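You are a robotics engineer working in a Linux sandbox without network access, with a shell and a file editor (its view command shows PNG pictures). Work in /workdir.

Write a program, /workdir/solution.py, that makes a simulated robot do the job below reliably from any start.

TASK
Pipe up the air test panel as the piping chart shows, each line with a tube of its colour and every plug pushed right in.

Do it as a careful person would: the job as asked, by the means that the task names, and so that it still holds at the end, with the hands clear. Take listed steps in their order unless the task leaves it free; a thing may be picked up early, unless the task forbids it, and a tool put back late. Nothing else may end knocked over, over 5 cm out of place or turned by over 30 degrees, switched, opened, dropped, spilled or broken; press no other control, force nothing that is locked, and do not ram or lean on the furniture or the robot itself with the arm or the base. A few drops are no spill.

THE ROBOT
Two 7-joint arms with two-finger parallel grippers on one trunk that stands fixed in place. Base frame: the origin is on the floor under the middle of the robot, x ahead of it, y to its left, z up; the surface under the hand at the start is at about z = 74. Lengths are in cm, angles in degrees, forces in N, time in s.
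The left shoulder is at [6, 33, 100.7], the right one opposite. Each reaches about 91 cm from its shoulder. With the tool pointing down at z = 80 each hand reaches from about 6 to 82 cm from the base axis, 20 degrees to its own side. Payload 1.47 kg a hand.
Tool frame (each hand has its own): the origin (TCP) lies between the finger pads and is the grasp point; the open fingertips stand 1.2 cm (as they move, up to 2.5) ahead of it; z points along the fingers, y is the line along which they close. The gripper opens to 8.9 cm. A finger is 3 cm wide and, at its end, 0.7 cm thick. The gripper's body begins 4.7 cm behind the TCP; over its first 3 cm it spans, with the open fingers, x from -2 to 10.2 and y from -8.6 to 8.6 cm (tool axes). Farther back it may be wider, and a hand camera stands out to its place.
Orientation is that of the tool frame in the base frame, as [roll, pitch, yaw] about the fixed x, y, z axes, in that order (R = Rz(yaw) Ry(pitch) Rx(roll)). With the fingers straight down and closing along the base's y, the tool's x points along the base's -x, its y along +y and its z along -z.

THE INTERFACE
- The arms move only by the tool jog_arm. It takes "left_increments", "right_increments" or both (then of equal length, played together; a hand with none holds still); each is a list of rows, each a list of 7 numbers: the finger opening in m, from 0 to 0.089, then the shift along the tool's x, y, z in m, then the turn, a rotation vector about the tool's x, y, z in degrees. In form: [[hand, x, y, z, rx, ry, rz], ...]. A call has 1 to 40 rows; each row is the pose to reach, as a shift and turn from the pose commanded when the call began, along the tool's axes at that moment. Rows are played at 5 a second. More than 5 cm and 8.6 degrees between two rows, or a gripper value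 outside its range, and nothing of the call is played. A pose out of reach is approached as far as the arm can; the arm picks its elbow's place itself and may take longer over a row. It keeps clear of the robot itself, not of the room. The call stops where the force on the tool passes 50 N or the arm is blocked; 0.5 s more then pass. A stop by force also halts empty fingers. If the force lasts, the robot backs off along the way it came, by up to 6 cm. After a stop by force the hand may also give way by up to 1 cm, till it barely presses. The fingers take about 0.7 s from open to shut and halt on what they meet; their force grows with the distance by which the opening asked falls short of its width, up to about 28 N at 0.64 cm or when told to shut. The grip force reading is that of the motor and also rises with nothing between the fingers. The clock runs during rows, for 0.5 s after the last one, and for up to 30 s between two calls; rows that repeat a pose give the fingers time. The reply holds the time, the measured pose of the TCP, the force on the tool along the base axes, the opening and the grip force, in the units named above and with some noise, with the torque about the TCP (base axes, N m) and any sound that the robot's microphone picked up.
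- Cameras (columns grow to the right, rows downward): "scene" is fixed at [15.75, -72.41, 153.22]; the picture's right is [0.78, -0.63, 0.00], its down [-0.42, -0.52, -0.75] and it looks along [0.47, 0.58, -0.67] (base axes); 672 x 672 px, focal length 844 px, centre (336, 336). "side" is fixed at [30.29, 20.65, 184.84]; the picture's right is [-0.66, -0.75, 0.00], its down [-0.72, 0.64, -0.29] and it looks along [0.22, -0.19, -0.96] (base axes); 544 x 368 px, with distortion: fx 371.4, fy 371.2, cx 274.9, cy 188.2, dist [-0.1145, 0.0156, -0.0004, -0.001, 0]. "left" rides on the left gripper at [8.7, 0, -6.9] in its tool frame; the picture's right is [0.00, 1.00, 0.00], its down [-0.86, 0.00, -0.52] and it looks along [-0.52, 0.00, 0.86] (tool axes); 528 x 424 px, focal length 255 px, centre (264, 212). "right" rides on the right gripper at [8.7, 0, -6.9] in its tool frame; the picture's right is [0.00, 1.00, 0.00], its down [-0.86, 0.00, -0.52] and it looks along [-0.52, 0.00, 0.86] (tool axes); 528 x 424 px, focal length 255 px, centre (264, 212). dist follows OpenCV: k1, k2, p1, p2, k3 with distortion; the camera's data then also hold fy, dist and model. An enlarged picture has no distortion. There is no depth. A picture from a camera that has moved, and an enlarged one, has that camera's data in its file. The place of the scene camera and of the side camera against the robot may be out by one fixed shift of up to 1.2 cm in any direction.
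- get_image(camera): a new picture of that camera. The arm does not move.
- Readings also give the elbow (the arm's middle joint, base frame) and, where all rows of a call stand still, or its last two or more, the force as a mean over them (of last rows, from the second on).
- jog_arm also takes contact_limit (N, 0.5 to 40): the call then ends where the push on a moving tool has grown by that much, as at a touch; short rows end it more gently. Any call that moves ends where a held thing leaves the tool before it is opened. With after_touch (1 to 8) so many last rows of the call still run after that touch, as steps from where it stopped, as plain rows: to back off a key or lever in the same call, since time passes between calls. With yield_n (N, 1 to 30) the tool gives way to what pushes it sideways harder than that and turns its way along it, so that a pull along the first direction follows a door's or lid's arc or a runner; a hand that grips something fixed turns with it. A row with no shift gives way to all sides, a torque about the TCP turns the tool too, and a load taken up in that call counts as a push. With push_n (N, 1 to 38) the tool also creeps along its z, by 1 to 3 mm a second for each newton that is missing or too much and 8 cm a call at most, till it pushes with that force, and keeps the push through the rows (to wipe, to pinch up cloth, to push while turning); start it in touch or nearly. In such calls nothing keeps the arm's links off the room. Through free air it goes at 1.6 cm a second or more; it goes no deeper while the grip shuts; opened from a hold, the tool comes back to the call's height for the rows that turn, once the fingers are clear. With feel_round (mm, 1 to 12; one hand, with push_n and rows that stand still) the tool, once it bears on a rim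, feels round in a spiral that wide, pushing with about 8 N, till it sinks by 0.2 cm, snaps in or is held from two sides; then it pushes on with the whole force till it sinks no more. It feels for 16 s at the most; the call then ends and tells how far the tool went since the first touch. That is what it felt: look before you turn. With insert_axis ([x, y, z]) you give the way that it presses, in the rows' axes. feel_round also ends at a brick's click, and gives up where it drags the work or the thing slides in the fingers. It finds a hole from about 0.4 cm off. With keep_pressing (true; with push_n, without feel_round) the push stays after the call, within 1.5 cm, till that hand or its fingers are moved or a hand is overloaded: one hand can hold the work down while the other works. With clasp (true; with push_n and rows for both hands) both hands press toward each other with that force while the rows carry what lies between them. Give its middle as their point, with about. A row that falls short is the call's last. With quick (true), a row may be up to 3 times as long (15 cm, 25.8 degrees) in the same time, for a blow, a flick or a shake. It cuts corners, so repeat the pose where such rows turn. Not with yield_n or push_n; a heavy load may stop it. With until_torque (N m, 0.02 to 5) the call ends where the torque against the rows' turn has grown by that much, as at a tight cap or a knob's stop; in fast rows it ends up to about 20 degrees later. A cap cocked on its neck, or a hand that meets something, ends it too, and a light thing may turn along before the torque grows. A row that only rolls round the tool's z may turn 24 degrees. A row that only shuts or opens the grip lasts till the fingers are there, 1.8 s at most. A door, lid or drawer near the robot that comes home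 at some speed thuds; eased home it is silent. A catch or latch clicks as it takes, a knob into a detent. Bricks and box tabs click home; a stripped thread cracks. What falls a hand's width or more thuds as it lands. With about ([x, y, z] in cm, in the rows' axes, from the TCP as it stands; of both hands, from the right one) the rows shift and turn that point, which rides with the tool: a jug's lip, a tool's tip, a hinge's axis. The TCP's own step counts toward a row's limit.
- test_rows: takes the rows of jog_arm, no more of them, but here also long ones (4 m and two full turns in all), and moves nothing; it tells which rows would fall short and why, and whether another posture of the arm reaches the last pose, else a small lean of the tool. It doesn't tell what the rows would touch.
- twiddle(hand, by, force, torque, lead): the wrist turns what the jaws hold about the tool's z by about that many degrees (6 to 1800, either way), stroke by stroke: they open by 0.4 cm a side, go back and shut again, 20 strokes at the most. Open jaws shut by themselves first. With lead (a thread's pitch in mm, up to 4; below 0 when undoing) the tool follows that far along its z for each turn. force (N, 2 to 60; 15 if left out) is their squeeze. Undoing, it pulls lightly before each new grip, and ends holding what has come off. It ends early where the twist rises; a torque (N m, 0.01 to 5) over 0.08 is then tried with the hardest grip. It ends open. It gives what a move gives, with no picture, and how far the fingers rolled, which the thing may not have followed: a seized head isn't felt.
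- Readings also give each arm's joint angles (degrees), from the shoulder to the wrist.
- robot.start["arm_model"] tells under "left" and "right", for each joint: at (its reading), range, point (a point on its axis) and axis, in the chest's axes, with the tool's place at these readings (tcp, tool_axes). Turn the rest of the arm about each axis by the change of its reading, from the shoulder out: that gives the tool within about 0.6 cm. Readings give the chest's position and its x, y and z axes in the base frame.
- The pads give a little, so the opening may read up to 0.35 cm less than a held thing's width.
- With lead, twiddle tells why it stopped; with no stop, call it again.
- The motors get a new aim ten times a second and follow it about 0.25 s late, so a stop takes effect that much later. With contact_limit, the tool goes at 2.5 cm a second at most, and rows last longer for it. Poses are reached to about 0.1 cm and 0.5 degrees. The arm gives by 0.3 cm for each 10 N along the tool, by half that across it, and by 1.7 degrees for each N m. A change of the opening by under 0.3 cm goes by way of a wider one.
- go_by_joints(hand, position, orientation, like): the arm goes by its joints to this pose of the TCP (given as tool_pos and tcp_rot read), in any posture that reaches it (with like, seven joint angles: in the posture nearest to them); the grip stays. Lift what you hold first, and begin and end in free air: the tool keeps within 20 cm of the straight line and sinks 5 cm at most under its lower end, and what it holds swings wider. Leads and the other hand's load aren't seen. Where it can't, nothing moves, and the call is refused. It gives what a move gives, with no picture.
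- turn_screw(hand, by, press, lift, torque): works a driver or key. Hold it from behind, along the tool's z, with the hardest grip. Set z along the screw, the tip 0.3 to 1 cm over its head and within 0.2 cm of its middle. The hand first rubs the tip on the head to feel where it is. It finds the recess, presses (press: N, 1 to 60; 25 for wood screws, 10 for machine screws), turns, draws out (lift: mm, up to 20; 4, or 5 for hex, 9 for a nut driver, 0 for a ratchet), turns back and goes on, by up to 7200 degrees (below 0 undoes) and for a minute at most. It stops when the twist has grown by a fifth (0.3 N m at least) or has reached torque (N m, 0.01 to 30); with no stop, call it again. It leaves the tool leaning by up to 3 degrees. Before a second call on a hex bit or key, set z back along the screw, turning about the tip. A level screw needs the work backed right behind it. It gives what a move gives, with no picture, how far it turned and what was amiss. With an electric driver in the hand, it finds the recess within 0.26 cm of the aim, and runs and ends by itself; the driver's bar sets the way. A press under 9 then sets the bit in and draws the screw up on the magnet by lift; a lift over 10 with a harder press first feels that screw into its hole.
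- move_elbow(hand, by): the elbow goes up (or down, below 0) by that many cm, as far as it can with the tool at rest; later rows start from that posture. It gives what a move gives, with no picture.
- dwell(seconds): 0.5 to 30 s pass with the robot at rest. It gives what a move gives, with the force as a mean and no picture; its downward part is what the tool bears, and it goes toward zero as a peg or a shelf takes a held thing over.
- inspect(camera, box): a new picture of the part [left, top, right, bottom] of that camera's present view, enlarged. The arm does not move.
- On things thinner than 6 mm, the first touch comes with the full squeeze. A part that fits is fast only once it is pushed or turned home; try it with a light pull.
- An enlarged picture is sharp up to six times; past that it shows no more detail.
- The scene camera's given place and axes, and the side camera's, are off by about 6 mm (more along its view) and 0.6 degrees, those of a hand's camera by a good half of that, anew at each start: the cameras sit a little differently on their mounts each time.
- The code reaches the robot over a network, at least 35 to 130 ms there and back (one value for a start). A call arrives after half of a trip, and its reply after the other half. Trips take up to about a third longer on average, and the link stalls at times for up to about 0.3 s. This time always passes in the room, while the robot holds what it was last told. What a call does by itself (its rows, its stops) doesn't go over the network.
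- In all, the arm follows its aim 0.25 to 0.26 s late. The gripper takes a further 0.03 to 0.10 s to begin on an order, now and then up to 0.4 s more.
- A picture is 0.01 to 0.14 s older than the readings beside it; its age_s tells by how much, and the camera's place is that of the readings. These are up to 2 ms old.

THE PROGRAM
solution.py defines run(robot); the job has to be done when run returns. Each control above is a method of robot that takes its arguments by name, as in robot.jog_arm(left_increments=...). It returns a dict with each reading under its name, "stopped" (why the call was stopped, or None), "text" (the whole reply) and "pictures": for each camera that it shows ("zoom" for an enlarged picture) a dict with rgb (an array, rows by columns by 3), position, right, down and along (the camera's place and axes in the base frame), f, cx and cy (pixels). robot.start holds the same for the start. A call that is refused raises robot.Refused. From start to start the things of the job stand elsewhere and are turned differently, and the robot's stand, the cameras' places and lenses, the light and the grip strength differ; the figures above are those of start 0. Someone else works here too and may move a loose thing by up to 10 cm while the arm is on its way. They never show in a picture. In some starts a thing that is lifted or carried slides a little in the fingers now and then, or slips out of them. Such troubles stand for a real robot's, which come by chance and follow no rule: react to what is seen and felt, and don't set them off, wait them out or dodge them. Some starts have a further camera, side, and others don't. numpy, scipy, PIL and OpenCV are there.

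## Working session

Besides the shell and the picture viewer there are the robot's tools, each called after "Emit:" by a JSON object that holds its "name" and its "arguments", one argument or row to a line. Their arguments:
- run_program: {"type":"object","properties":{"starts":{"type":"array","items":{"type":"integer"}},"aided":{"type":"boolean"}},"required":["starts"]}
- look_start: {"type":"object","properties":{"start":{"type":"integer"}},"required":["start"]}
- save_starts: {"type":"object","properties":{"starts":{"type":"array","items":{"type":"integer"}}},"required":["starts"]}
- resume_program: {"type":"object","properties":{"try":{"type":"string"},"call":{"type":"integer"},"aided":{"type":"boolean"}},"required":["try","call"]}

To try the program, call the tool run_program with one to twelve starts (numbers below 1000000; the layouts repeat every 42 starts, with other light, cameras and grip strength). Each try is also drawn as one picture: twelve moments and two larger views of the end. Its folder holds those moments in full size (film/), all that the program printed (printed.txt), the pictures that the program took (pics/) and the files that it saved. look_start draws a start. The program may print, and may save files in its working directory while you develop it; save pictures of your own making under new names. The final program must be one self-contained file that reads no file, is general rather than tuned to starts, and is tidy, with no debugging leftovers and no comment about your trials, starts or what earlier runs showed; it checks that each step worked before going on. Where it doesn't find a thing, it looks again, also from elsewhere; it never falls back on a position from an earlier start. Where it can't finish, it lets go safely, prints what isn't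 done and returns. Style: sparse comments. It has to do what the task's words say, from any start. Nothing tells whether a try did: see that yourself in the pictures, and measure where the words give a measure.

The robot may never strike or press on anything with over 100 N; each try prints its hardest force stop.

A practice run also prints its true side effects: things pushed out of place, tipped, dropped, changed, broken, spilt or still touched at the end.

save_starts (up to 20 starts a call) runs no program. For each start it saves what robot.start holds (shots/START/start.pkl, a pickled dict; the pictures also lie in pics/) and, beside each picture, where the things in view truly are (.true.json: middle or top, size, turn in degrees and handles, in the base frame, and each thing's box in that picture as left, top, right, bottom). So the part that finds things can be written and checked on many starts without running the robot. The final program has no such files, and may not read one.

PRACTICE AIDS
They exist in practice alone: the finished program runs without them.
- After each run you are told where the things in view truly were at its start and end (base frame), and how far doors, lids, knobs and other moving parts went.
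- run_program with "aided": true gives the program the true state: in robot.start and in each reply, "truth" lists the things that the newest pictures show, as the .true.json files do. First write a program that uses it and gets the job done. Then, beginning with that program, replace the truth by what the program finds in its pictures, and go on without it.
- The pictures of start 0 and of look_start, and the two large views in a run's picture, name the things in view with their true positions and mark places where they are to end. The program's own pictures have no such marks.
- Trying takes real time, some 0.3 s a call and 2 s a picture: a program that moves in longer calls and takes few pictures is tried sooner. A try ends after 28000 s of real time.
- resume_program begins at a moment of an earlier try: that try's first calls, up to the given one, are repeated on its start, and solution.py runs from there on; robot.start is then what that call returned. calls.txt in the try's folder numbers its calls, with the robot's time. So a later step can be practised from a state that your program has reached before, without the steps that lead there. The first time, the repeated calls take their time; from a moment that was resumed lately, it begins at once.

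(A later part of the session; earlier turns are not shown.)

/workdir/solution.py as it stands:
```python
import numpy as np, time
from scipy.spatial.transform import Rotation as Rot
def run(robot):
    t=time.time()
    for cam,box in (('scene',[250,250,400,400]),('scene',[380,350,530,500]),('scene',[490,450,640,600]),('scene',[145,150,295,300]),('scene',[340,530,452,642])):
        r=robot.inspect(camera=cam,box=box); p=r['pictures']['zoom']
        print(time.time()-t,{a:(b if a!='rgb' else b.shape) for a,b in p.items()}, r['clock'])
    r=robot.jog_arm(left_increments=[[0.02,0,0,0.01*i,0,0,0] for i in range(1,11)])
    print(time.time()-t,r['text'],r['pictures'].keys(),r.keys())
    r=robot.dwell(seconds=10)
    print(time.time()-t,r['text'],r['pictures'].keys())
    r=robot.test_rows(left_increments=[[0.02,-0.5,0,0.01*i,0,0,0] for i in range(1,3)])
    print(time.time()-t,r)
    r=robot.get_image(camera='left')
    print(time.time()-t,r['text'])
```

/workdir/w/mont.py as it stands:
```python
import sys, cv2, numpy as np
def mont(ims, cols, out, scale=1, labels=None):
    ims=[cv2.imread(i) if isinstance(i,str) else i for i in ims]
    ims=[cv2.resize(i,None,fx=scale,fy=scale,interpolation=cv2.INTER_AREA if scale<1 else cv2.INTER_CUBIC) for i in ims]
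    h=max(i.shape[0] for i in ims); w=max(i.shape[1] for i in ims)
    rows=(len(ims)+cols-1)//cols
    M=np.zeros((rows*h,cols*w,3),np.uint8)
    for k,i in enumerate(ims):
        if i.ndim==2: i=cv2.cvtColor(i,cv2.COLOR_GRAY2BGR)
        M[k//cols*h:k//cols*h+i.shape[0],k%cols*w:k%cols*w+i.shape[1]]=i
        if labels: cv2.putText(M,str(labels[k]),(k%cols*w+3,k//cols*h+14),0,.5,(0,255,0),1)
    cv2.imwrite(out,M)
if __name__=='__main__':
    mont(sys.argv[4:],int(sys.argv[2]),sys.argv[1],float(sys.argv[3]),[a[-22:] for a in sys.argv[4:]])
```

Emit:
{"name": "run_program", "arguments": {
  "starts": [0],
  "aided": true
}}

```text
start 0: the program crashed; ended at 0 s after 1 calls; force stops 0; side effects: none; picture: runs/004_start0/film.png
truly, at the start (base frame, cm): black air tube middle [50.7, 9.3, 75.1]; black plug middle [62.5, 7.4, 74.7], turned -112.0 degrees; black plug middle [60.7, 2.9, 74.7], turned -112.0 degrees; white air tube middle [49.8, 31.2, 74.4]; white plug middle [61.5, 33.9, 74.7], turned -88.0 degrees; white plug middle [61.7, 29.1, 74.7], turned -88.0 degrees; blue air tube middle [42.8, -16.5, 74.4]; blue plug middle [54.5, -13.6, 74.7], turned -88.0 degrees; blue plug middle [54.6, -18.3, 74.7], turned -87.0 degrees; white air tube middle [41.7, -28.6, 74.8]; white plug middle [50.0, -20.3, 74.7], turned -57.0 degrees; white plug middle [51.5, -22.1, 74.7], turned -44.0 degrees; blue air tube middle [43.0, 11.4, 74.4]; blue plug middle [53.9, 16.5, 74.7], turned -77.0 degrees; blue plug middle [55.0, 11.8, 74.7], turned -77.0 degrees; red air tube middle [42.9, -30.6, 74.7]
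truly, at the end (base frame, cm): black air tube middle [50.7, 9.3, 75.1]; black plug middle [62.5, 7.4, 74.7], turned -112.0 degrees; black plug middle [60.7, 2.9, 74.7], turned -112.0 degrees; white air tube middle [49.8, 31.2, 74.4]; white plug middle [61.5, 33.9, 74.7], turned -88.0 degrees; white plug middle [61.7, 29.1, 74.7], turned -88.0 degrees; blue air tube middle [42.8, -16.5, 74.4]; blue plug middle [54.5, -13.6, 74.7], turned -88.0 degrees; blue plug middle [54.6, -18.3, 74.7], turned -87.0 degrees; white air tube middle [41.7, -28.6, 74.8]; white plug middle [50.0, -20.3, 74.7], turned -57.0 degrees; white plug middle [51.5, -22.1, 74.7], turned -44.0 degrees; blue air tube middle [43.0, 11.4, 74.4]; blue plug middle [53.9, 16.5, 74.7], turned -77.0 degrees; blue plug middle [55.0, 11.8, 74.7], turned -77.0 degrees; red air tube middle [42.9, -30.6, 74.7]
Traceback (most recent call last):
  File "solution.py", line 7, in run
    print(time.time()-t,{a:(b if a!='rgb' else b.shape) for a,b in p.items()}, r['clock'])
                                                                               ~^^^^^^^^^
KeyError: 'clock'
```

```bash
cd /workdir; sed -i "s/, r\['clock'\])/, r.keys())/" solution.py
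```

```text
(no output)
```

Emit:
{"name": "run_program", "arguments": {
  "starts": [0]
}}

```text
start 0: the program ran to its end; ended at 14 s after 9 calls; force stops 0; side effects: none; picture: runs/005_start0/film.png
truly, at the start (base frame, cm): black air tube middle [50.7, 9.3, 75.1]; black plug middle [62.5, 7.4, 74.7], turned -112.0 degrees; black plug middle [60.7, 2.9, 74.7], turned -112.0 degrees; white air tube middle [49.8, 31.2, 74.4]; white plug middle [61.5, 33.9, 74.7], turned -88.0 degrees; white plug middle [61.7, 29.1, 74.7], turned -88.0 degrees; blue air tube middle [42.8, -16.5, 74.4]; blue plug middle [54.5, -13.6, 74.7], turned -88.0 degrees; blue plug middle [54.6, -18.3, 74.7], turned -87.0 degrees; white air tube middle [41.7, -28.6, 74.8]; white plug middle [50.0, -20.3, 74.7], turned -57.0 degrees; white plug middle [51.5, -22.1, 74.7], turned -44.0 degrees; blue air tube middle [43.0, 11.4, 74.4]; blue plug middle [53.9, 16.5, 74.7], turned -77.0 degrees; blue plug middle [55.0, 11.8, 74.7], turned -77.0 degrees; red air tube middle [42.9, -30.6, 74.7]
truly, at the end (base frame, cm): black air tube middle [50.7, 9.3, 75.1]; black plug middle [62.5, 7.4, 74.7], turned -112.0 degrees; black plug middle [60.7, 2.9, 74.7], turned -112.0 degrees; white air tube middle [49.8, 31.2, 74.4]; white plug middle [61.5, 33.9, 74.7], turned -88.0 degrees; white plug middle [61.7, 29.1, 74.7], turned -88.0 degrees; blue air tube middle [42.8, -16.5, 74.4]; blue plug middle [54.5, -13.6, 74.7], turned -88.0 degrees; blue plug middle [54.6, -18.3, 74.7], turned -87.0 degrees; white air tube middle [41.7, -28.6, 74.8]; white plug middle [50.0, -20.3, 74.7], turned -57.0 degrees; white plug middle [51.5, -22.1, 74.7], turned -44.0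 degrees; blue air tube middle [43.0, 11.4, 74.4]; blue plug middle [53.9, 16.5, 74.7], turned -77.0 degrees; blue plug middle [55.0, 11.8, 74.7], turned -77.0 degrees; red air tube middle [42.9, -30.6, 74.7]
', '6.00 times; it has an f, cx and cy of its own', 'pictures'])
8.611626386642456 clock: 2.9
left_tool_pos: [36.69, 13.73, 99.22]
left_tcp_rot: [179.9, -0.1, 180.0]
left_contact_force: [0.0, -0.9, -1.0]
left_torque: [-0.02, -0.03, 0.01]
left_finger_gap: 2.04
left_finger_force: 0.0
left_joint angles: [59.8, -23.9, -24.2, 133.9, -10.3, 68.6, -138.7]
left_elbow: [4.01, 40.38, 129.52]
right_tool_pos: [35.88, -15.7, 109.81]
right_tcp_rot: [180.0, 0.0, 180.0]
right_contact_force: [-1.1, 0.0, 0.1]
right_torque: [0.01, -0.01, 0.03]
right_finger_gap: 8.88
right_finger_force: 0.1
right_joint angles: [64.4, -29.0, -25.3, 119.5, -12.0, 87.1, -137.5]
right_elbow: [3.67, -43.04, 128.61]
left joints allow a turn about the tool's z of: [90.0, -360.0]
chest position: [-0.01, -0.01, 100.69]
chest axes: [[1.0, 0.0, 0.0], [0.0, 1.0, 0.0], [0.0, 0.0, 1.0]] dict_keys([]) dict_keys(['stopped', 'text', 'clock', 'left_tool_pos', 'left_tcp_rot', 'left_contact_force', 'left_torque', 'left_finger_gap', 'left_finger_force', 'left_joint angles', 'left_elbow', 'right_tool_pos', 'right_tcp_rot', 'right_contact_force', 'right_torque', 'right_finger_gap', 'right_finger_force', 'right_joint angles', 'right_elbow', "left joints allow a turn about the tool's z of", 'chest position', 'chest axes', 'pictures'])
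16.30363893508911 clock: 13.4
left_tool_pos: [36.67, 13.73, 99.23]
left_tcp_rot: [179.9, -0.1, 180.0]
left_contact_force: [-0.7, 0.0, 0.5]
left_mean force: [-0.02, -0.05, 0.07]
left_torque: [0.02, 0.04, 0.0]
left_finger_gap: 2.04
left_finger_force: 0.0
left_joint angles: [59.8, -24.0, -24.1, 134.0, -10.3, 68.6, -138.7]
left_elbow: [4.01, 40.38, 129.52]
right_tool_pos: [35.88, -15.7, 109.81]
right_tcp_rot: [180.0, 0.0, 180.0]
right_contact_force: [0.2, 0.0, -1.4]
right_mean force: [0.02, 0.04, -0.08]
right_torque: [-0.03, 0.04, -0.01]
right_finger_gap: 8.88
right_finger_force: 0.0
right_joint angles: [64.4, -29.0, -25.3, 119.5, -12.0, 87.1, -137.5]
right_elbow: [3.67, -43.04, 128.61]
chest position: [-0.01, -0.01, 100.69]
chest axes: [[1.0, 0.0, 0.0], [0.0, 1.0, 0.0], [0.0, 0.0, 1.0]] dict_keys([])
17.723374366760254 {'stopped': None, 'text': 'left hand would fall short: row 1, 2 (row 1: the arm is stretched; short by 14.9 cm and 0.0 degrees; no clear posture reaches the last pose from here)', 'left hand would fall short': 'row 1, 2 (row 1: the arm is stretched; short by 14.9 cm and 0.0 degrees; no clear posture reaches the last pose from here)', 'pictures': {}}
18.548019647598267 taken
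```

```bash
cd /workdir; ls -R runs/005*; cat runs/005*/calls.txt
```

```text
runs/005_start0:
calls.txt
film
film.png
pics
printed.txt
solution.py

runs/005_start0/film:
00_0s.png
01_0s.png
02_0s.png
03_13s.png
04_13s.png
05_13s.png
06_13s.png
07_13s.png
08_13s.png
09_14s.png
10_14s.png
11_14s.png

runs/005_start0/pics:
000_left.json
000_left.png
000_right.json
000_right.png
000_scene.json
000_scene.png
000_side.json
000_side.png
001_zoom.json
001_zoom.png
002_zoom.json
002_zoom.png
003_zoom.json
003_zoom.png
004_zoom.json
004_zoom.png
005_zoom.json
005_zoom.png
010_left.json
010_left.png
1 0.1 s inspect
2 0.1 s inspect
3 0.2 s inspect
4 0.2 s inspect
5 0.3 s inspect
6 2.9 s jog_arm
7 13.4 s dwell
8 13.5 s test_rows
9 13.5 s get_image
```

```bash
cd /workdir; head -c 1500 runs/005*/printed.txt; python3 w/mont.py w/a.png 3 0.9 runs/005*/pics/00{4,1,2,3,5}_zoom.png
```

```text
1.4936678409576416 {'position': array([ 15.75, -72.41, 153.22]), 'right': array([ 0.7781, -0.6281,  0.    ]), 'down': array([-0.418 , -0.5178, -0.7464]), 'along': array([ 0.4688,  0.5808, -0.6655]), 'f': 3778.8, 'cx': 385.3, 'cy': 385.3, 'age_s': 0.094, 'rgb': (672, 672, 3)} dict_keys(['stopped', 'text', '4.48 times; it has an f, cx and cy of its own', 'pictures'])
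2.6936802864074707 {'position': array([ 15.75, -72.41, 153.22]), 'right': array([ 0.7781, -0.6281,  0.    ]), 'down': array([-0.418 , -0.5178, -0.7464]), 'along': array([ 0.4688,  0.5808, -0.6655]), 'f': 3778.8, 'cx': -197.1, 'cy': -62.7, 'age_s': 0.087, 'rgb': (672, 672, 3)} dict_keys(['stopped', 'text', '4.48 times; it has an f, cx and cy of its own', 'pictures'])
3.862100839614868 {'position': array([ 15.75, -72.41, 153.22]), 'right': array([ 0.7781, -0.6281,  0.    ]), 'down': array([-0.418 , -0.5178, -0.7464]), 'along': array([ 0.4688,  0.5808, -0.6655]), 'f': 3778.8, 'cx': -689.9, 'cy': -510.7, 'age_s': 0.081, 'rgb': (672, 672, 3)} dict_keys(['stopped', 'text', '4.48 times; it has an f, cx and cy of its own', 'pictures'])
5.114477872848511 {'position': array([ 15.75, -72.41, 153.22]), 'right': array([ 0.7781, -0.6281,  0.    ]), 'down': array([-0.418 , -0.5178, -0.7464]), 'along': array([ 0.4688,  0.5808, -0.6655]), 'f': 3778.8, 'cx': 855.7, 'cy': 833.3, 'age_s': 0.074, 'rgb': (672, 672, 3)} dict_keys(['stopped', 'text', '4.48 times; it has an f, cx and cy of its own', 'pictures'])
6.287467956542969 {'positio
```

View /workdir/w/a.png

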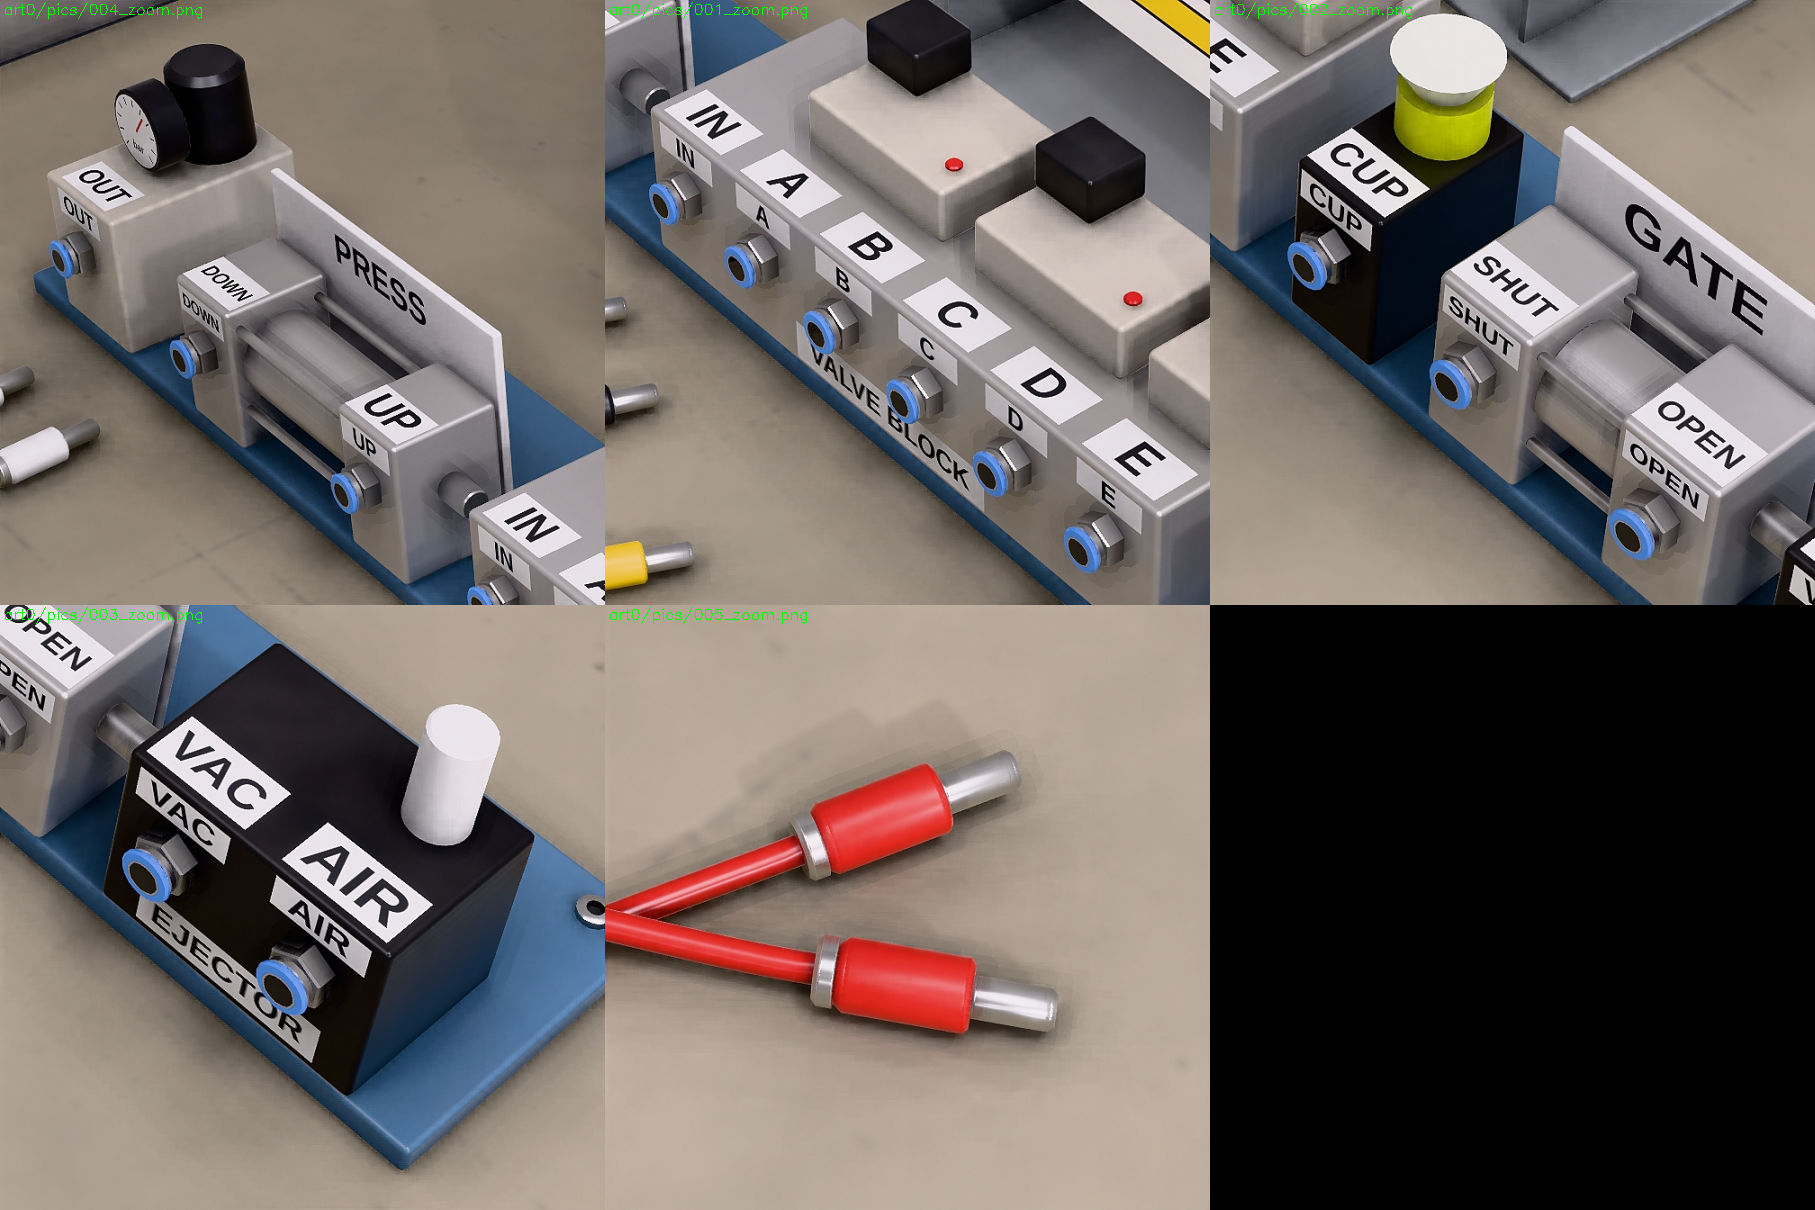

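```bash
cd /workdir; cat > w/lib0.py <<'E'
import numpy as np, time, pickle, cv2
from scipy.spatial.transform import Rotation as Rot
LOG=open('log.txt','w')
def log(*a):
    print(*a,file=LOG); LOG.flush()
np.set_printoptions(precision=2,suppress=True,linewidth=200)
DOWN=np.diag([-1.,1,-1])
def rot(ax,d): return Rot.from_euler(ax,d,degrees=True).as_matrix()
def aim(yaw=0,tilt=0): return rot('z',yaw)@rot('y',-tilt)@DOWN
class Hand:
    def __init__(s,robot,side):
        s.robot,s.side=robot,side; s.read(robot.start); s.p,s.R=s.mp.copy(),s.mR.copy(); s.gap=min(8.9,s.mgap)
    def read(s,r):
        s.r=r; s.mp=np.array(r[s.side+'_tool_pos']); s.mR=rot('xyz',r[s.side+'_tcp_rot']); s.mgap=r[s.side+'_finger_gap']
        s.F=np.array(r.get(s.side+'_mean force',r[s.side+'_contact_force'])); s.gf=r[s.side+'_finger_force']
    def move(s,p=None,R=None,gap=None,step=3,turn=7,hold=0,**kw):
        p=s.p if p is None else np.array(p,float); R=s.R if R is None else R
        if gap is not None: s.gap=gap
        d=s.R.T@(p-s.p); w=Rot.from_matrix(s.R.T@R).as_rotvec(degrees=True)
        n=min(40-hold,max(1,int(np.ceil(max(np.linalg.norm(d)/step,np.linalg.norm(w)/turn)))))
        rows=[[s.gap/100,*(d*k/n/100),*(w*k/n)] for k in list(range(1,n+1))+[n]*hold]
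        r=s.robot.jog_arm(**{s.side+'_increments':np.array(rows).tolist()},**kw); s.read(r)
        if r['stopped']: s.p,s.R=s.mp.copy(),s.mR.copy()
        else: s.p,s.R=p,R
        extra={k:v for k,v in r.items() if not k.startswith(('left','right','chest')) and k not in('text','pictures','clock')}
        log(r['clock'],s.side,'to',p,'at',s.mp,r[s.side+'_tcp_rot'],'F',s.F,'gap',s.mgap,s.gf,extra)
        return r
    def pic(s,box=None):
        if box is None: return s.robot.get_image(camera=s.side)['pictures'][s.side]
        return s.robot.inspect(camera=s.side,box=[int(b) for b in box])['pictures']['zoom']
def proj(c,P):
    d=np.asarray(P)-c['position']; z=d@c['along']
    return np.stack([c['cx']+c['f']*(d@c['right'])/z,c['cy']+c['f']*(d@c['down'])/z],-1)
def scenezoom(robot,P,half=60):
    c=robot.start['pictures'].get('scene') or robot.get_image(camera='scene')['pictures']['scene']
    robot.start['pictures']['scene']=c
    u=np.clip(proj(c,P),half,672-half)
    robot.inspect(camera='scene',box=[int(u[0]-half),int(u[1]-half),int(u[0]+half),int(u[1]+half)])
E
cat > w/e.py <<'E'
def run(robot):
    L,R=Hand(robot,'left'),Hand(robot,'right')
    R.move([40,-35,105])
    for y in (28,14,0):
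        L.move([56,y,92],aim(0,30)); L.pic(); L.pic([132,80,396,292])
    L.move([60,14,100],aim(0,0)); L.pic()
    L.move([50,15,92],aim(-90,30))
    R.move([50,-2,85],aim(0,0),gap=1.4); L.pic(); 
    R.move([50,-2,85],aim(90,0),gap=1.4); L.pic(); R.pic()
    R.move(gap=3,hold=3); L.pic(); R.pic()
    L.move([40,35,105],aim())
    for y in (0,-14,-28):
        R.move([56,y,92],aim(0,30),gap=8.9); R.pic(); R.pic([132,80,396,292])
E
cat w/lib0.py w/e.py > solution.py
```

```text
(no output)
```

Emit:
{"name": "run_program", "arguments": {
  "starts": [0]
}}

```text
start 0: the program ran to its end; ended at 32 s after 31 calls; force stops 0; side effects: none; picture: runs/006_start0/film.png
truly, at the start (base frame, cm): black air tube middle [50.7, 9.3, 75.1]; black plug middle [62.5, 7.4, 74.7], turned -112.0 degrees; black plug middle [60.7, 2.9, 74.7], turned -112.0 degrees; white air tube middle [49.8, 31.2, 74.4]; white plug middle [61.5, 33.9, 74.7], turned -88.0 degrees; white plug middle [61.7, 29.1, 74.7], turned -88.0 degrees; blue air tube middle [42.8, -16.5, 74.4]; blue plug middle [54.5, -13.6, 74.7], turned -88.0 degrees; blue plug middle [54.6, -18.3, 74.7], turned -87.0 degrees; white air tube middle [41.7, -28.6, 74.8]; white plug middle [50.0, -20.3, 74.7], turned -57.0 degrees; white plug middle [51.5, -22.1, 74.7], turned -44.0 degrees; blue air tube middle [43.0, 11.4, 74.4]; blue plug middle [53.9, 16.5, 74.7], turned -77.0 degrees; blue plug middle [55.0, 11.8, 74.7], turned -77.0 degrees; red air tube middle [42.9, -30.6, 74.7]
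truly, at the end (base frame, cm): black air tube middle [50.7, 9.3, 75.1]; black plug middle [62.5, 7.4, 74.7], turned -112.0 degrees; black plug middle [60.7, 2.9, 74.7], turned -112.0 degrees; white air tube middle [49.8, 31.2, 74.4]; white plug middle [61.5, 33.9, 74.7], turned -88.0 degrees; white plug middle [61.7, 29.1, 74.7], turned -88.0 degrees; blue air tube middle [42.8, -16.5, 74.4]; blue plug middle [54.5, -13.6, 74.7], turned -88.0 degrees; blue plug middle [54.6, -18.3, 74.7], turned -87.0 degrees; white air tube middle [41.7, -28.6, 74.8]; white plug middle [50.0, -20.3, 74.7], turned -57.0 degrees; white plug middle [51.5, -22.1, 74.7], turned -44.0 degrees; blue air tube middle [43.0, 11.4, 74.4]; blue plug middle [53.9, 16.5, 74.7], turned -77.0 degrees; blue plug middle [55.0, 11.8, 74.7], turned -77.0 degrees; red air tube middle [42.9, -30.6, 74.7]
```

```bash
cd /workdir; ls runs/006*/ runs/006*/pics/*.png; cat runs/006*/log.txt; python3 w/mont.py w/a.png 4 0.9 $(ls runs/006*/pics/*.png | grep -v 000_ | sed -n '1,2p;5,12p;17,18p')
```

```text
runs/006_start0/pics/000_left.png
runs/006_start0/pics/000_right.png
runs/006_start0/pics/000_scene.png
runs/006_start0/pics/000_side.png
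runs/006_start0/pics/003_left.png
runs/006_start0/pics/004_zoom.png
runs/006_start0/pics/007_left.png
runs/006_start0/pics/008_zoom.png
runs/006_start0/pics/010_left.png
runs/006_start0/pics/011_zoom.png
runs/006_start0/pics/013_left.png
runs/006_start0/pics/017_left.png
runs/006_start0/pics/020_left.png
runs/006_start0/pics/021_right.png
runs/006_start0/pics/023_left.png
runs/006_start0/pics/024_right.png
runs/006_start0/pics/028_right.png
runs/006_start0/pics/029_zoom.png
runs/006_start0/pics/031_right.png
runs/006_start0/pics/032_zoom.png
runs/006_start0/pics/034_right.png
runs/006_start0/pics/035_zoom.png

runs/006_start0/:
calls.txt
film
film.png
log.txt
pics
printed.txt
solution.py
2.0 right to [ 40. -35. 105.] at [ 39.97 -34.79 104.72] [179.9, 0.0, -179.9] F [-0.3  0.  -0.5] gap 8.88 0.0 {'stopped': None}
4.5 left to [56. 28. 92.] at [56.03 27.88 91.86] [180.0, 29.8, 179.9] F [1.  0.3 1.3] gap 8.91 0.0 {'stopped': None}
6.2 left to [56. 14. 92.] at [55.95 13.91 92.04] [179.9, 30.0, -180.0] F [ 0.4 -0.4  0.2] gap 8.91 0.0 {'stopped': None}
7.9 left to [56.  0. 92.] at [55.94 -0.07 91.96] [179.9, 30.0, -180.0] F [ 1.  -0.6  0.2] gap 8.91 0.1 {'stopped': None}
9.9 left to [ 60.  14. 100.] at [ 60.05  13.82 100.05] [-179.8, -0.1, -179.8] F [-0.1 -0.2  0.1] gap 8.91 0.0 {'stopped': None}
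13.8 left to [50. 15. 92.] at [53.64 13.27 94.93] [-174.9, 18.7, 125.2] F [-0.6  0.   0.3] gap 8.91 0.1 {'stopped': 'stopped in row 10 (left hand): the arm was blocked; the commanded pose is now the measured one', 'the left upper arm leant on something, up to 103 N': '', 'hardest press of base, trunk or arm so far': '98 N', 'stops so far': 1, 'stopped in row 10 (left hand)': 'the arm was blocked; the commanded pose is now the measured one'}
17.3 right to [50. -2. 85.] at [49.92 -1.79 84.69] [-179.9, -0.1, -179.8] F [ 0.1  0.  -0.6] gap 1.37 0.1 {'stopped': None, 'hardest press of base, trunk or arm so far': '98 N', 'stops so far': 1}
21.1 right to [50. -2. 85.] at [49.88 -1.77 84.48] [-179.8, -0.2, -105.3] F [ 0.8  0.5 -0.2] gap 1.37 0.0 {'stopped': None, 'hardest press of base, trunk or arm so far': '98 N', 'stops so far': 1}
23.5 right to [50. -2. 85.] at [50.01 -1.74 84.59] [-179.8, -0.2, -105.3] F [-0.03  0.02  0.13] gap 2.96 0.1 {'stopped': None, 'hardest press of base, trunk or arm so far': '98 N', 'stops so far': 1}
24.6 left to [ 40.  35. 105.] at [52.84 14.47 95.57] [-174.7, 17.6, 128.3] F [ 0.4 -0.2 -0.5] gap 8.91 0.0 {'stopped': 'stopped in row 2 (left hand): the arm was blocked (upper arm on something outside); the commanded pose is now the measured one', 'the left upper arm leant on something, up to 35 N': '', 'hardest press of base, trunk or arm so far': '98 N', 'stops so far': 2, 'stopped in row 2 (left hand)': 'the arm was blocked (upper arm on something outside); the commanded pose is now the measured one'}
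27.9 right to [56.  0. 92.] at [56.29 -1.38 91.58] [179.9, 30.2, 164.8] F [-0.1  0.2  0.8] gap 8.88 0.0 {'stopped': None, 'the left upper arm leant on something, up to 12 N': '', 'hardest press of base, trunk or arm so far': '98 N', 'stops so far': 2}
30.4 right to [ 56. -14.  92.] at [ 52.6  -14.97  91.77] [-179.9, 30.3, 164.7] F [ 0.7 -0.4 -0.5] gap 8.88 0.2 {'stopped': None, 'the left upper arm leant on something, up to 20 N': '', 'hardest press of base, trunk or arm so far': '98 N', 'stops so far': 2}
32.2 right to [ 56. -28.  92.] at [ 49.07 -28.23  91.72] [-179.9, 30.3, 164.7] F [-0.6  0.5  0.7] gap 8.88 0.1 {'stopped': None, 'the left upper arm leant on something, up to 18 N': '', 'hardest press of base, trunk or arm so far': '98 N', 'stops so far': 2}
```

View /workdir/w/a.png

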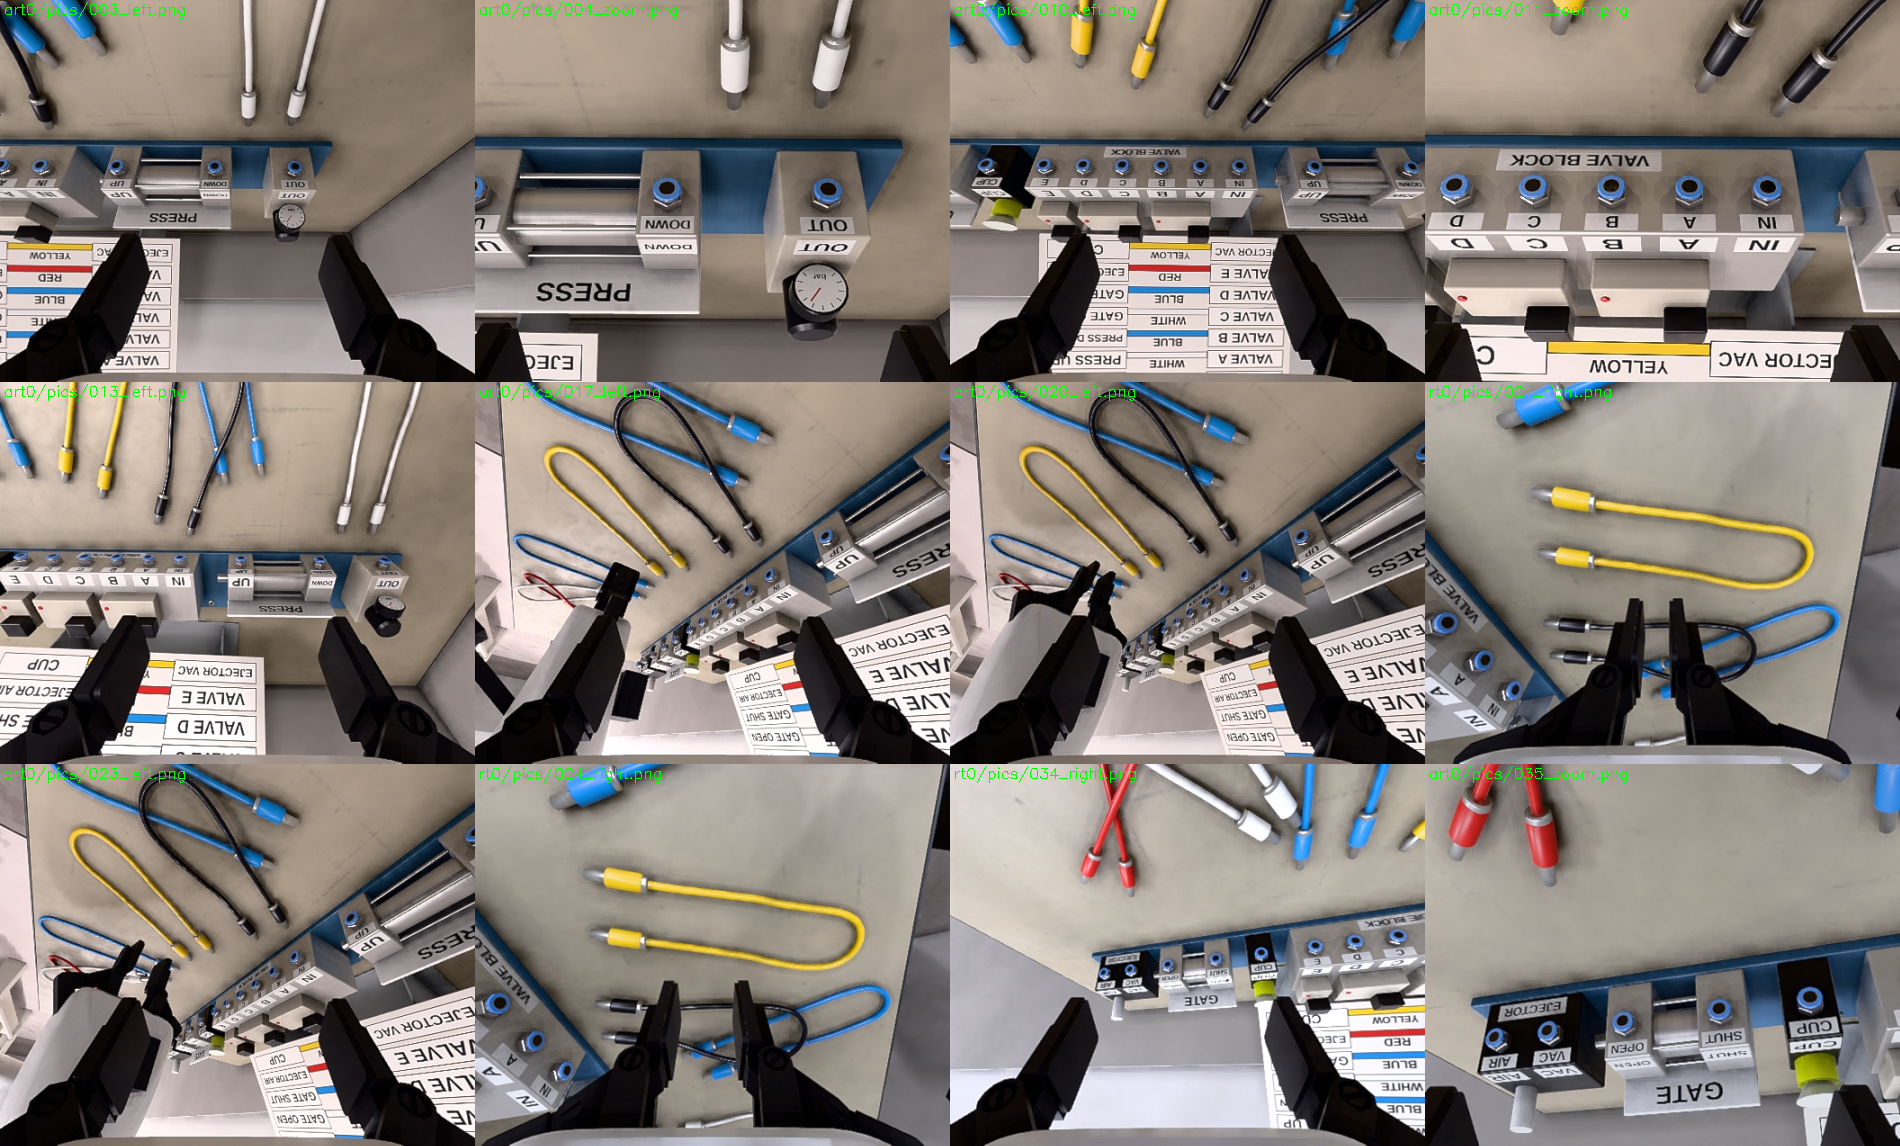

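```bash
cd /workdir; ls runs/006*/film; python3 -c "
import cv2
i=cv2.imread('runs/006_start0/film.png');print(i.shape);cv2.imwrite('w/a.png',cv2.resize(i,None,fx=.8,fy=.8,interpolation=cv2.INTER_AREA))"
```

```text
00_0s.png
01_0s.png
02_6s.png
03_6s.png
04_14s.png
05_14s.png
06_21s.png
07_21s.png
08_28s.png
09_28s.png
10_32s.png
11_32s.png
(1000, 1280, 3)
```

View /workdir/w/a.png

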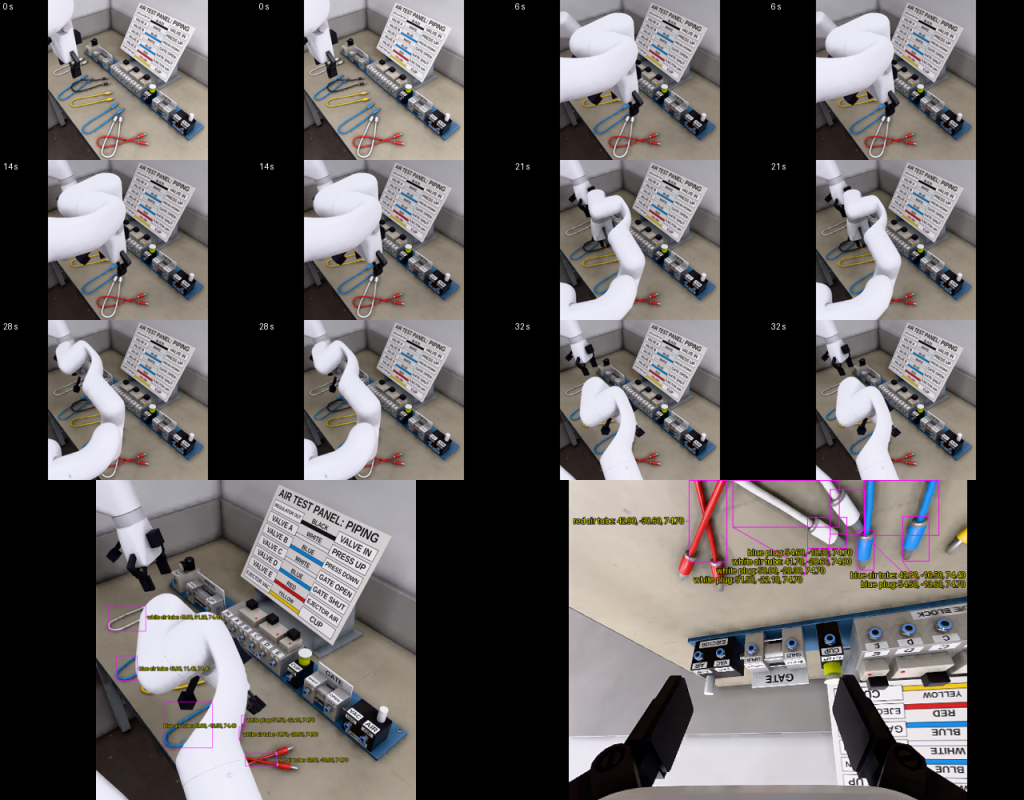

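```bash
cd /workdir; cat > w/u.py <<'E'
import json, cv2, numpy as np, glob, pickle, sys
sys.path.insert(0,'/workdir/w')
from mont import mont
np.set_printoptions(precision=2,suppress=True,linewidth=200)
def load(f):
    c=json.load(open(f[:-4]+'.json')); c={k:np.array(v) if isinstance(v,list) else v for k,v in c.items()}
    c['rgb']=cv2.imread(f)[:,:,::-1].copy(); return c
def proj(c,P):
    d=np.asarray(P)-c['position']; z=d@c['along']
    return np.stack([c['cx']+c['f']*(d@c['right'])/z,c['cy']+c['f']*(d@c['down'])/z],-1)
def ray(c,u):
    u=np.asarray(u,float); d=c['along']+((u[...,:1]-c['cx'])*c['right']+(u[...,1:]-c['cy'])*c['down'])/c['f']
    return d/np.linalg.norm(d,axis=-1,keepdims=True)
def onz(c,u,z):
    d=ray(c,u); return c['position']+d*((z-c['position'][2])/d[...,2:])
def top(c,z=74.5,x=(25,80),y=(-50,50),s=10):
    X,Y=np.meshgrid(np.arange(x[1],x[0],-1/s),np.arange(y[1],y[0],-1/s),indexing='ij')
    u=proj(c,np.stack([X,Y,X*0+z],-1)).astype(np.float32)
    return cv2.remap(c['rgb'],u[...,0]-.5,u[...,1]-.5,cv2.INTER_LINEAR)
E
cat > w/t.py <<'E'
from u import *
c=load('runs/006_start0/pics/000_scene.png'); print(onz(c,[[267,122],[0,215],[672,440],[0,372]],74))
def rings(c):
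    im=c['rgb'].astype(np.float32); r,g,b=im.transpose(2,0,1)
    m=((b-r>40)&(b>110)).astype(np.uint8)
    cs,h=cv2.findContours(m,cv2.RETR_CCOMP,cv2.CHAIN_APPROX_NONE); out=[]
    for k,q in enumerate(cs):
        if h[0][k][3]>=0 and len(q)>20:
            e=cv2.fitEllipse(q); o=cv2.fitEllipse(cs[h[0][k][3]]); out.append((np.array(e[0])+.5,e[1],o[1]))
    return out
obs=[]
for n in ('003_left','004_zoom','007_left','008_zoom','010_left','011_zoom','017_left'):
    c=load(f'runs/006_start0/pics/{n}.png')
    for u,e,o in rings(c): obs.append((c['position'],ray(c,u),onz(c,u,78.5),max(e)/c['f'],max(o)/c['f'],c['along']))
def tri(obs):
  obs.sort(key=lambda o:-o[2][1]); G=[[obs[0]]]
  for o in obs[1:]:
    if G[-1][-1][2][1]-o[2][1]<1.5: G[-1].append(o)
    else: G.append([o])
  for g in G:
    A=sum(np.eye(3)-np.outer(o[1],o[1]) for o in g); b=sum((np.eye(3)-np.outer(o[1],o[1]))@o[0] for o in g)
    P=np.linalg.lstsq(A,b)[0]; print(len(g),P,np.mean([o[2] for o in g],0),[round(float(o[k]*((P-o[0])@o[5])),2) for o in g[:2] for k in (3,4)])
tri(obs); obs=[]
for n in ('028_right','029_zoom','031_right','032_zoom','034_right','035_zoom'):
    c=load(f'runs/006_start0/pics/{n}.png')
    for u,e,o in rings(c): obs.append((c['position'],ray(c,u),onz(c,u,78.5),max(e)/c['f'],max(o)/c['f'],c['along']))
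print();tri(obs)
zs=[]
for s in range(44):
    T={}
    for f in glob.glob(f'shots/{s}/pics/*.true.json'):
        for t in json.load(open(f))['things']: T[(t['name'],tuple(t['centre']))]=t
    P=np.array([t['centre']+[t['yaw']+90,t['tilt']] for t in T.values() if 'plug' in t['name']])
    zs.append(np.r_[P.min(0),P.max(0)]); 
    o={t['name'] for t in T.values() if 'plug' not in t['name'] and 'tube' not in t['name']}
    if o: print(s,o)
zs=np.array(zs); print(zs.min(0),zs.max(0))
E
python3 w/t.py
```

```text
[[100.8   54.63  74.  ]
 [ 46.79  56.01  74.  ]
 [ 91.8  -44.51  74.  ]
 [ 31.77  19.48  74.  ]]
3 [66.36 34.38 78.62] [66.53 34.49 78.5 ] [1.2, 1.71, 1.06, 1.57]
5 [66.26 25.32 78.66] [66.49 25.46 78.5 ] [1.23, 1.71, 1.07, 1.63]
5 [66.09 14.29 78.68] [66.33 14.32 78.5 ] [1.13, 1.59, 1.02, 1.52]
5 [66.06  5.81 78.67] [66.31  5.8  78.5 ] [1.04, 1.56, 1.1, 1.5]
4 [66.06  1.42 78.69] [66.32  1.37 78.5 ] [1.03, 1.53, 1.05, 1.43]
3 [66.02 -2.97 78.69] [66.29 -3.05 78.5 ] [1.04, 1.51, 1.01, 1.45]
3 [65.93 -7.32 78.71] [66.23 -7.48 78.5 ] [1.04, 1.55, 1.02, 1.48]
3 [ 65.89 -11.7   78.7 ] [ 66.17 -11.9   78.5 ] [1.07, 1.58, 1.06, 1.52]
1 [55.33 -8.   86.26] [ 66.21 -16.35  78.5 ] [0.54, 0.77]
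1 [53.19 -8.92 87.75] [ 66.12 -22.86  78.5 ] [0.47, 0.67]

1 [55.99  7.73 85.87] [66.42 14.09 78.5 ] [0.59, 0.97]
3 [66.42  5.55 78.52] [66.44  5.55 78.5 ] [1.06, 1.7, 1.08, 1.69]
3 [66.38  1.14 78.57] [66.47  1.14 78.5 ] [1.12, 1.89, 1.03, 1.58]
3 [66.39 -3.27 78.57] [66.49 -3.28 78.5 ] [1.11, 1.81, 1.0, 1.55]
5 [66.37 -7.67 78.58] [66.49 -7.69 78.5 ] [1.06, 1.7, 1.25, 2.03]
5 [ 66.37 -12.08  78.6 ] [ 66.53 -12.12  78.5 ] [1.11, 1.96, 1.01, 1.6]
4 [ 66.34 -16.47  78.62] [ 66.53 -16.53  78.5 ] [1.02, 1.89, 0.97, 1.59]
4 [ 66.37 -22.97  78.6 ] [ 66.55 -23.01  78.5 ] [1.02, 1.64, 1.01, 1.67]
2 [ 66.36 -28.97  78.62] [ 66.58 -29.07  78.5 ] [1.0, 1.56, 0.99, 1.62]
2 [ 66.32 -35.94  78.68] [ 66.64 -36.17  78.5 ] [0.98, 1.55, 1.0, 1.59]
1 [ 35.57 -23.56  94.79] [ 66.67 -42.15  78.5 ] [-0.11, -0.16]
1 [ 33.67 -21.65  95.78] [ 66.7  -46.73  78.5 ] [-0.18, -0.27]
[ 36.5 -33.   74.7 -36.   84.   49.   20.8  74.7  -4.   90. ] [ 61.9  -9.9  74.7   6.   90.   68.4  43.   75.4 252.   97. ]
```

```bash
cd /workdir; cat > w/t.py <<'E'
from u import *
ims=[]
for s in range(42):
    a=top(load(f'shots/{s}/pics/000_left.png'),x=(20,80),y=(-60,60),s=3.3); b=top(load(f'shots/{s}/pics/000_right.png'),x=(20,80),y=(-60,60),s=3.3)
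    w=a.shape[1]//2; a[:,w:]=b[:,w:]; ims.append(a[:,:,::-1].copy())
    T={}
    for f in glob.glob(f'shots/{s}/pics/*.true.json'):
        for t in json.load(open(f))['things']: T[(t['name'],tuple(t['centre']))]=t
    for t in T.values():
        if 'plug' in t['name'] and (abs(t['yaw']+90)>35 or t['centre'][2]>74.8 or t['centre'][0]<46): print(s,t['name'],t['centre'],t['yaw']+90,t['tilt'])
mont(ims,5,'w/a.png',1,list(range(42)))
E
python3 w/t.py
```

```text
0 white plug [51.5, -22.1, 74.7] 46.0 90
1 black plug [66.2, 3.0, 74.7] 36.0 90
2 blue plug [51.6, 25.5, 75.3] 227.0 89
2 blue plug [52.6, 23.1, 74.7] 197.0 89
4 blue plug [45.4, 19.4, 74.7] -22.0 87
5 blue plug [57.8, -5.1, 74.7] 252.0 87
5 blue plug [60.1, -6.4, 74.9] 221.0 97
6 blue plug [63.1, -16.9, 75.2] -20.0 87
8 black plug [53.9, 11.6, 74.8] 162.0 94
8 black plug [50.9, 7.4, 74.7] 123.0 90
8 white plug [47.8, 33.8, 74.9] 208.0 97
8 white plug [48.4, 30.6, 74.7] 178.0 89
8 blue plug [53.0, -7.7, 74.7] 165.0 85
8 blue plug [51.1, -11.0, 74.8] 131.0 94
10 white plug [45.4, 27.4, 74.7] -31.0 90
11 white plug [56.9, -20.0, 74.7] 177.0 90
11 white plug [55.7, -23.4, 74.9] 147.0 97
12 blue plug [44.4, -8.3, 74.7] -4.0 90
12 blue plug [44.0, -13.0, 74.7] -4.0 90
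13 black plug [44.8, 10.5, 74.9] 180.0 97
13 black plug [44.1, 8.0, 74.7] 153.0 88
13 white plug [44.8, 27.1, 74.7] -2.0 90
13 white plug [44.5, 22.7, 75.4] 1.0 94
13 white plug [44.0, -24.8, 74.7] -28.0 90
13 white plug [41.7, -29.0, 74.7] -28.0 90
13 blue plug [52.5, 20.7, 74.7] 178.0 90
13 blue plug [51.4, 17.8, 74.9] 149.0 97
14 black plug [42.8, 0.7, 74.7] -15.0 90
14 black plug [41.5, -3.9, 74.7] -15.0 90
14 white plug [44.9, 26.5, 74.7] 37.0 90
14 white plug [47.8, 22.7, 74.7] 37.0 90
14 white plug [39.5, -26.6, 74.7] 18.0 90
14 white plug [40.9, -31.1, 74.7] 18.0 90
15 white plug [45.7, 30.8, 74.7] -32.0 90
15 blue plug [50.1, -12.1, 74.7] 149.0 91
15 blue plug [53.5, -6.8, 74.8] 153.0 93
16 white plug [51.8, -13.2, 75.2] 9.0 85
17 blue plug [48.5, -16.9, 75.3] -5.0 89
17 blue plug [41.4, 10.8, 74.7] 6.0 90
17 blue plug [42.0, 6.1, 74.7] 6.0 90
18 white plug [41.7, 19.6, 74.7] -7.0 90
18 white plug [41.1, 14.9, 74.7] -7.0 90
18 white plug [42.8, -11.1, 74.7] -10.0 89
18 white plug [42.1, -15.5, 74.7] -9.0 90
19 black plug [58.8, 8.7, 74.7] 137.0 91
19 black plug [54.6, 6.6, 74.7] 106.0 86
19 blue plug [54.2, -9.7, 74.7] -36.0 87
22 white plug [44.8, -19.8, 74.9] 208.0 96
22 white plug [45.7, -24.2, 74.7] 176.0 90
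22 blue plug [44.7, 10.9, 74.7] -18.0 86
23 blue plug [36.5, 25.1, 74.7] 10.0 90
23 blue plug [37.3, 20.4, 74.7] 10.0 90
24 blue plug [45.7, 26.8, 74.7] 8.0 90
26 blue plug [50.8, 10.7, 75.0] 10.0 90
27 white plug [43.0, 27.7, 74.7] -3.0 90
27 white plug [42.7, 22.9, 74.7] -3.0 90
28 black plug [43.3, 3.8, 74.7] 16.0 90
28 black plug [44.6, -0.9, 74.7] 16.0 90
28 white plug [45.3, -27.8, 74.9] 194.0 96
28 white plug [45.1, -32.7, 74.7] 159.0 90
28 blue plug [45.6, 7.6, 74.7] -8.0 90
30 white plug [52.1, -7.2, 74.9] 219.0 97
30 white plug [53.7, -9.9, 74.7] 189.0 89
32 white plug [57.9, 30.0, 74.7] -36.0 90
32 white plug [55.1, 26.1, 74.7] -36.0 90
32 blue plug [45.2, 12.2, 74.7] -17.0 90
33 blue plug [60.9, -3.2, 74.7] 172.0 88
33 blue plug [58.7, -7.8, 74.8] 139.0 93
34 black plug [43.4, 24.1, 74.7] 38.0 86
35 white plug [59.5, 32.0, 74.9] 187.0 97
35 white plug [59.2, 28.0, 74.7] 154.0 90
36 white plug [44.2, 42.4, 74.7] 26.0 90
38 blue plug [57.5, -5.3, 75.0] 186.0 95
38 blue plug [56.5, -10.1, 74.7] 147.0 86
38 white plug [67.0, -22.1, 74.7] 229.0 88
38 white plug [68.4, -24.4, 74.8] 201.0 94
41 blue plug [40.2, -5.0, 74.7] 7.0 90
41 blue plug [40.7, -6.9, 74.7] 16.0 90
41 white plug [41.6, -17.9, 74.7] -21.0 90
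41 white plug [40.0, -22.1, 74.7] -20.0 90
```

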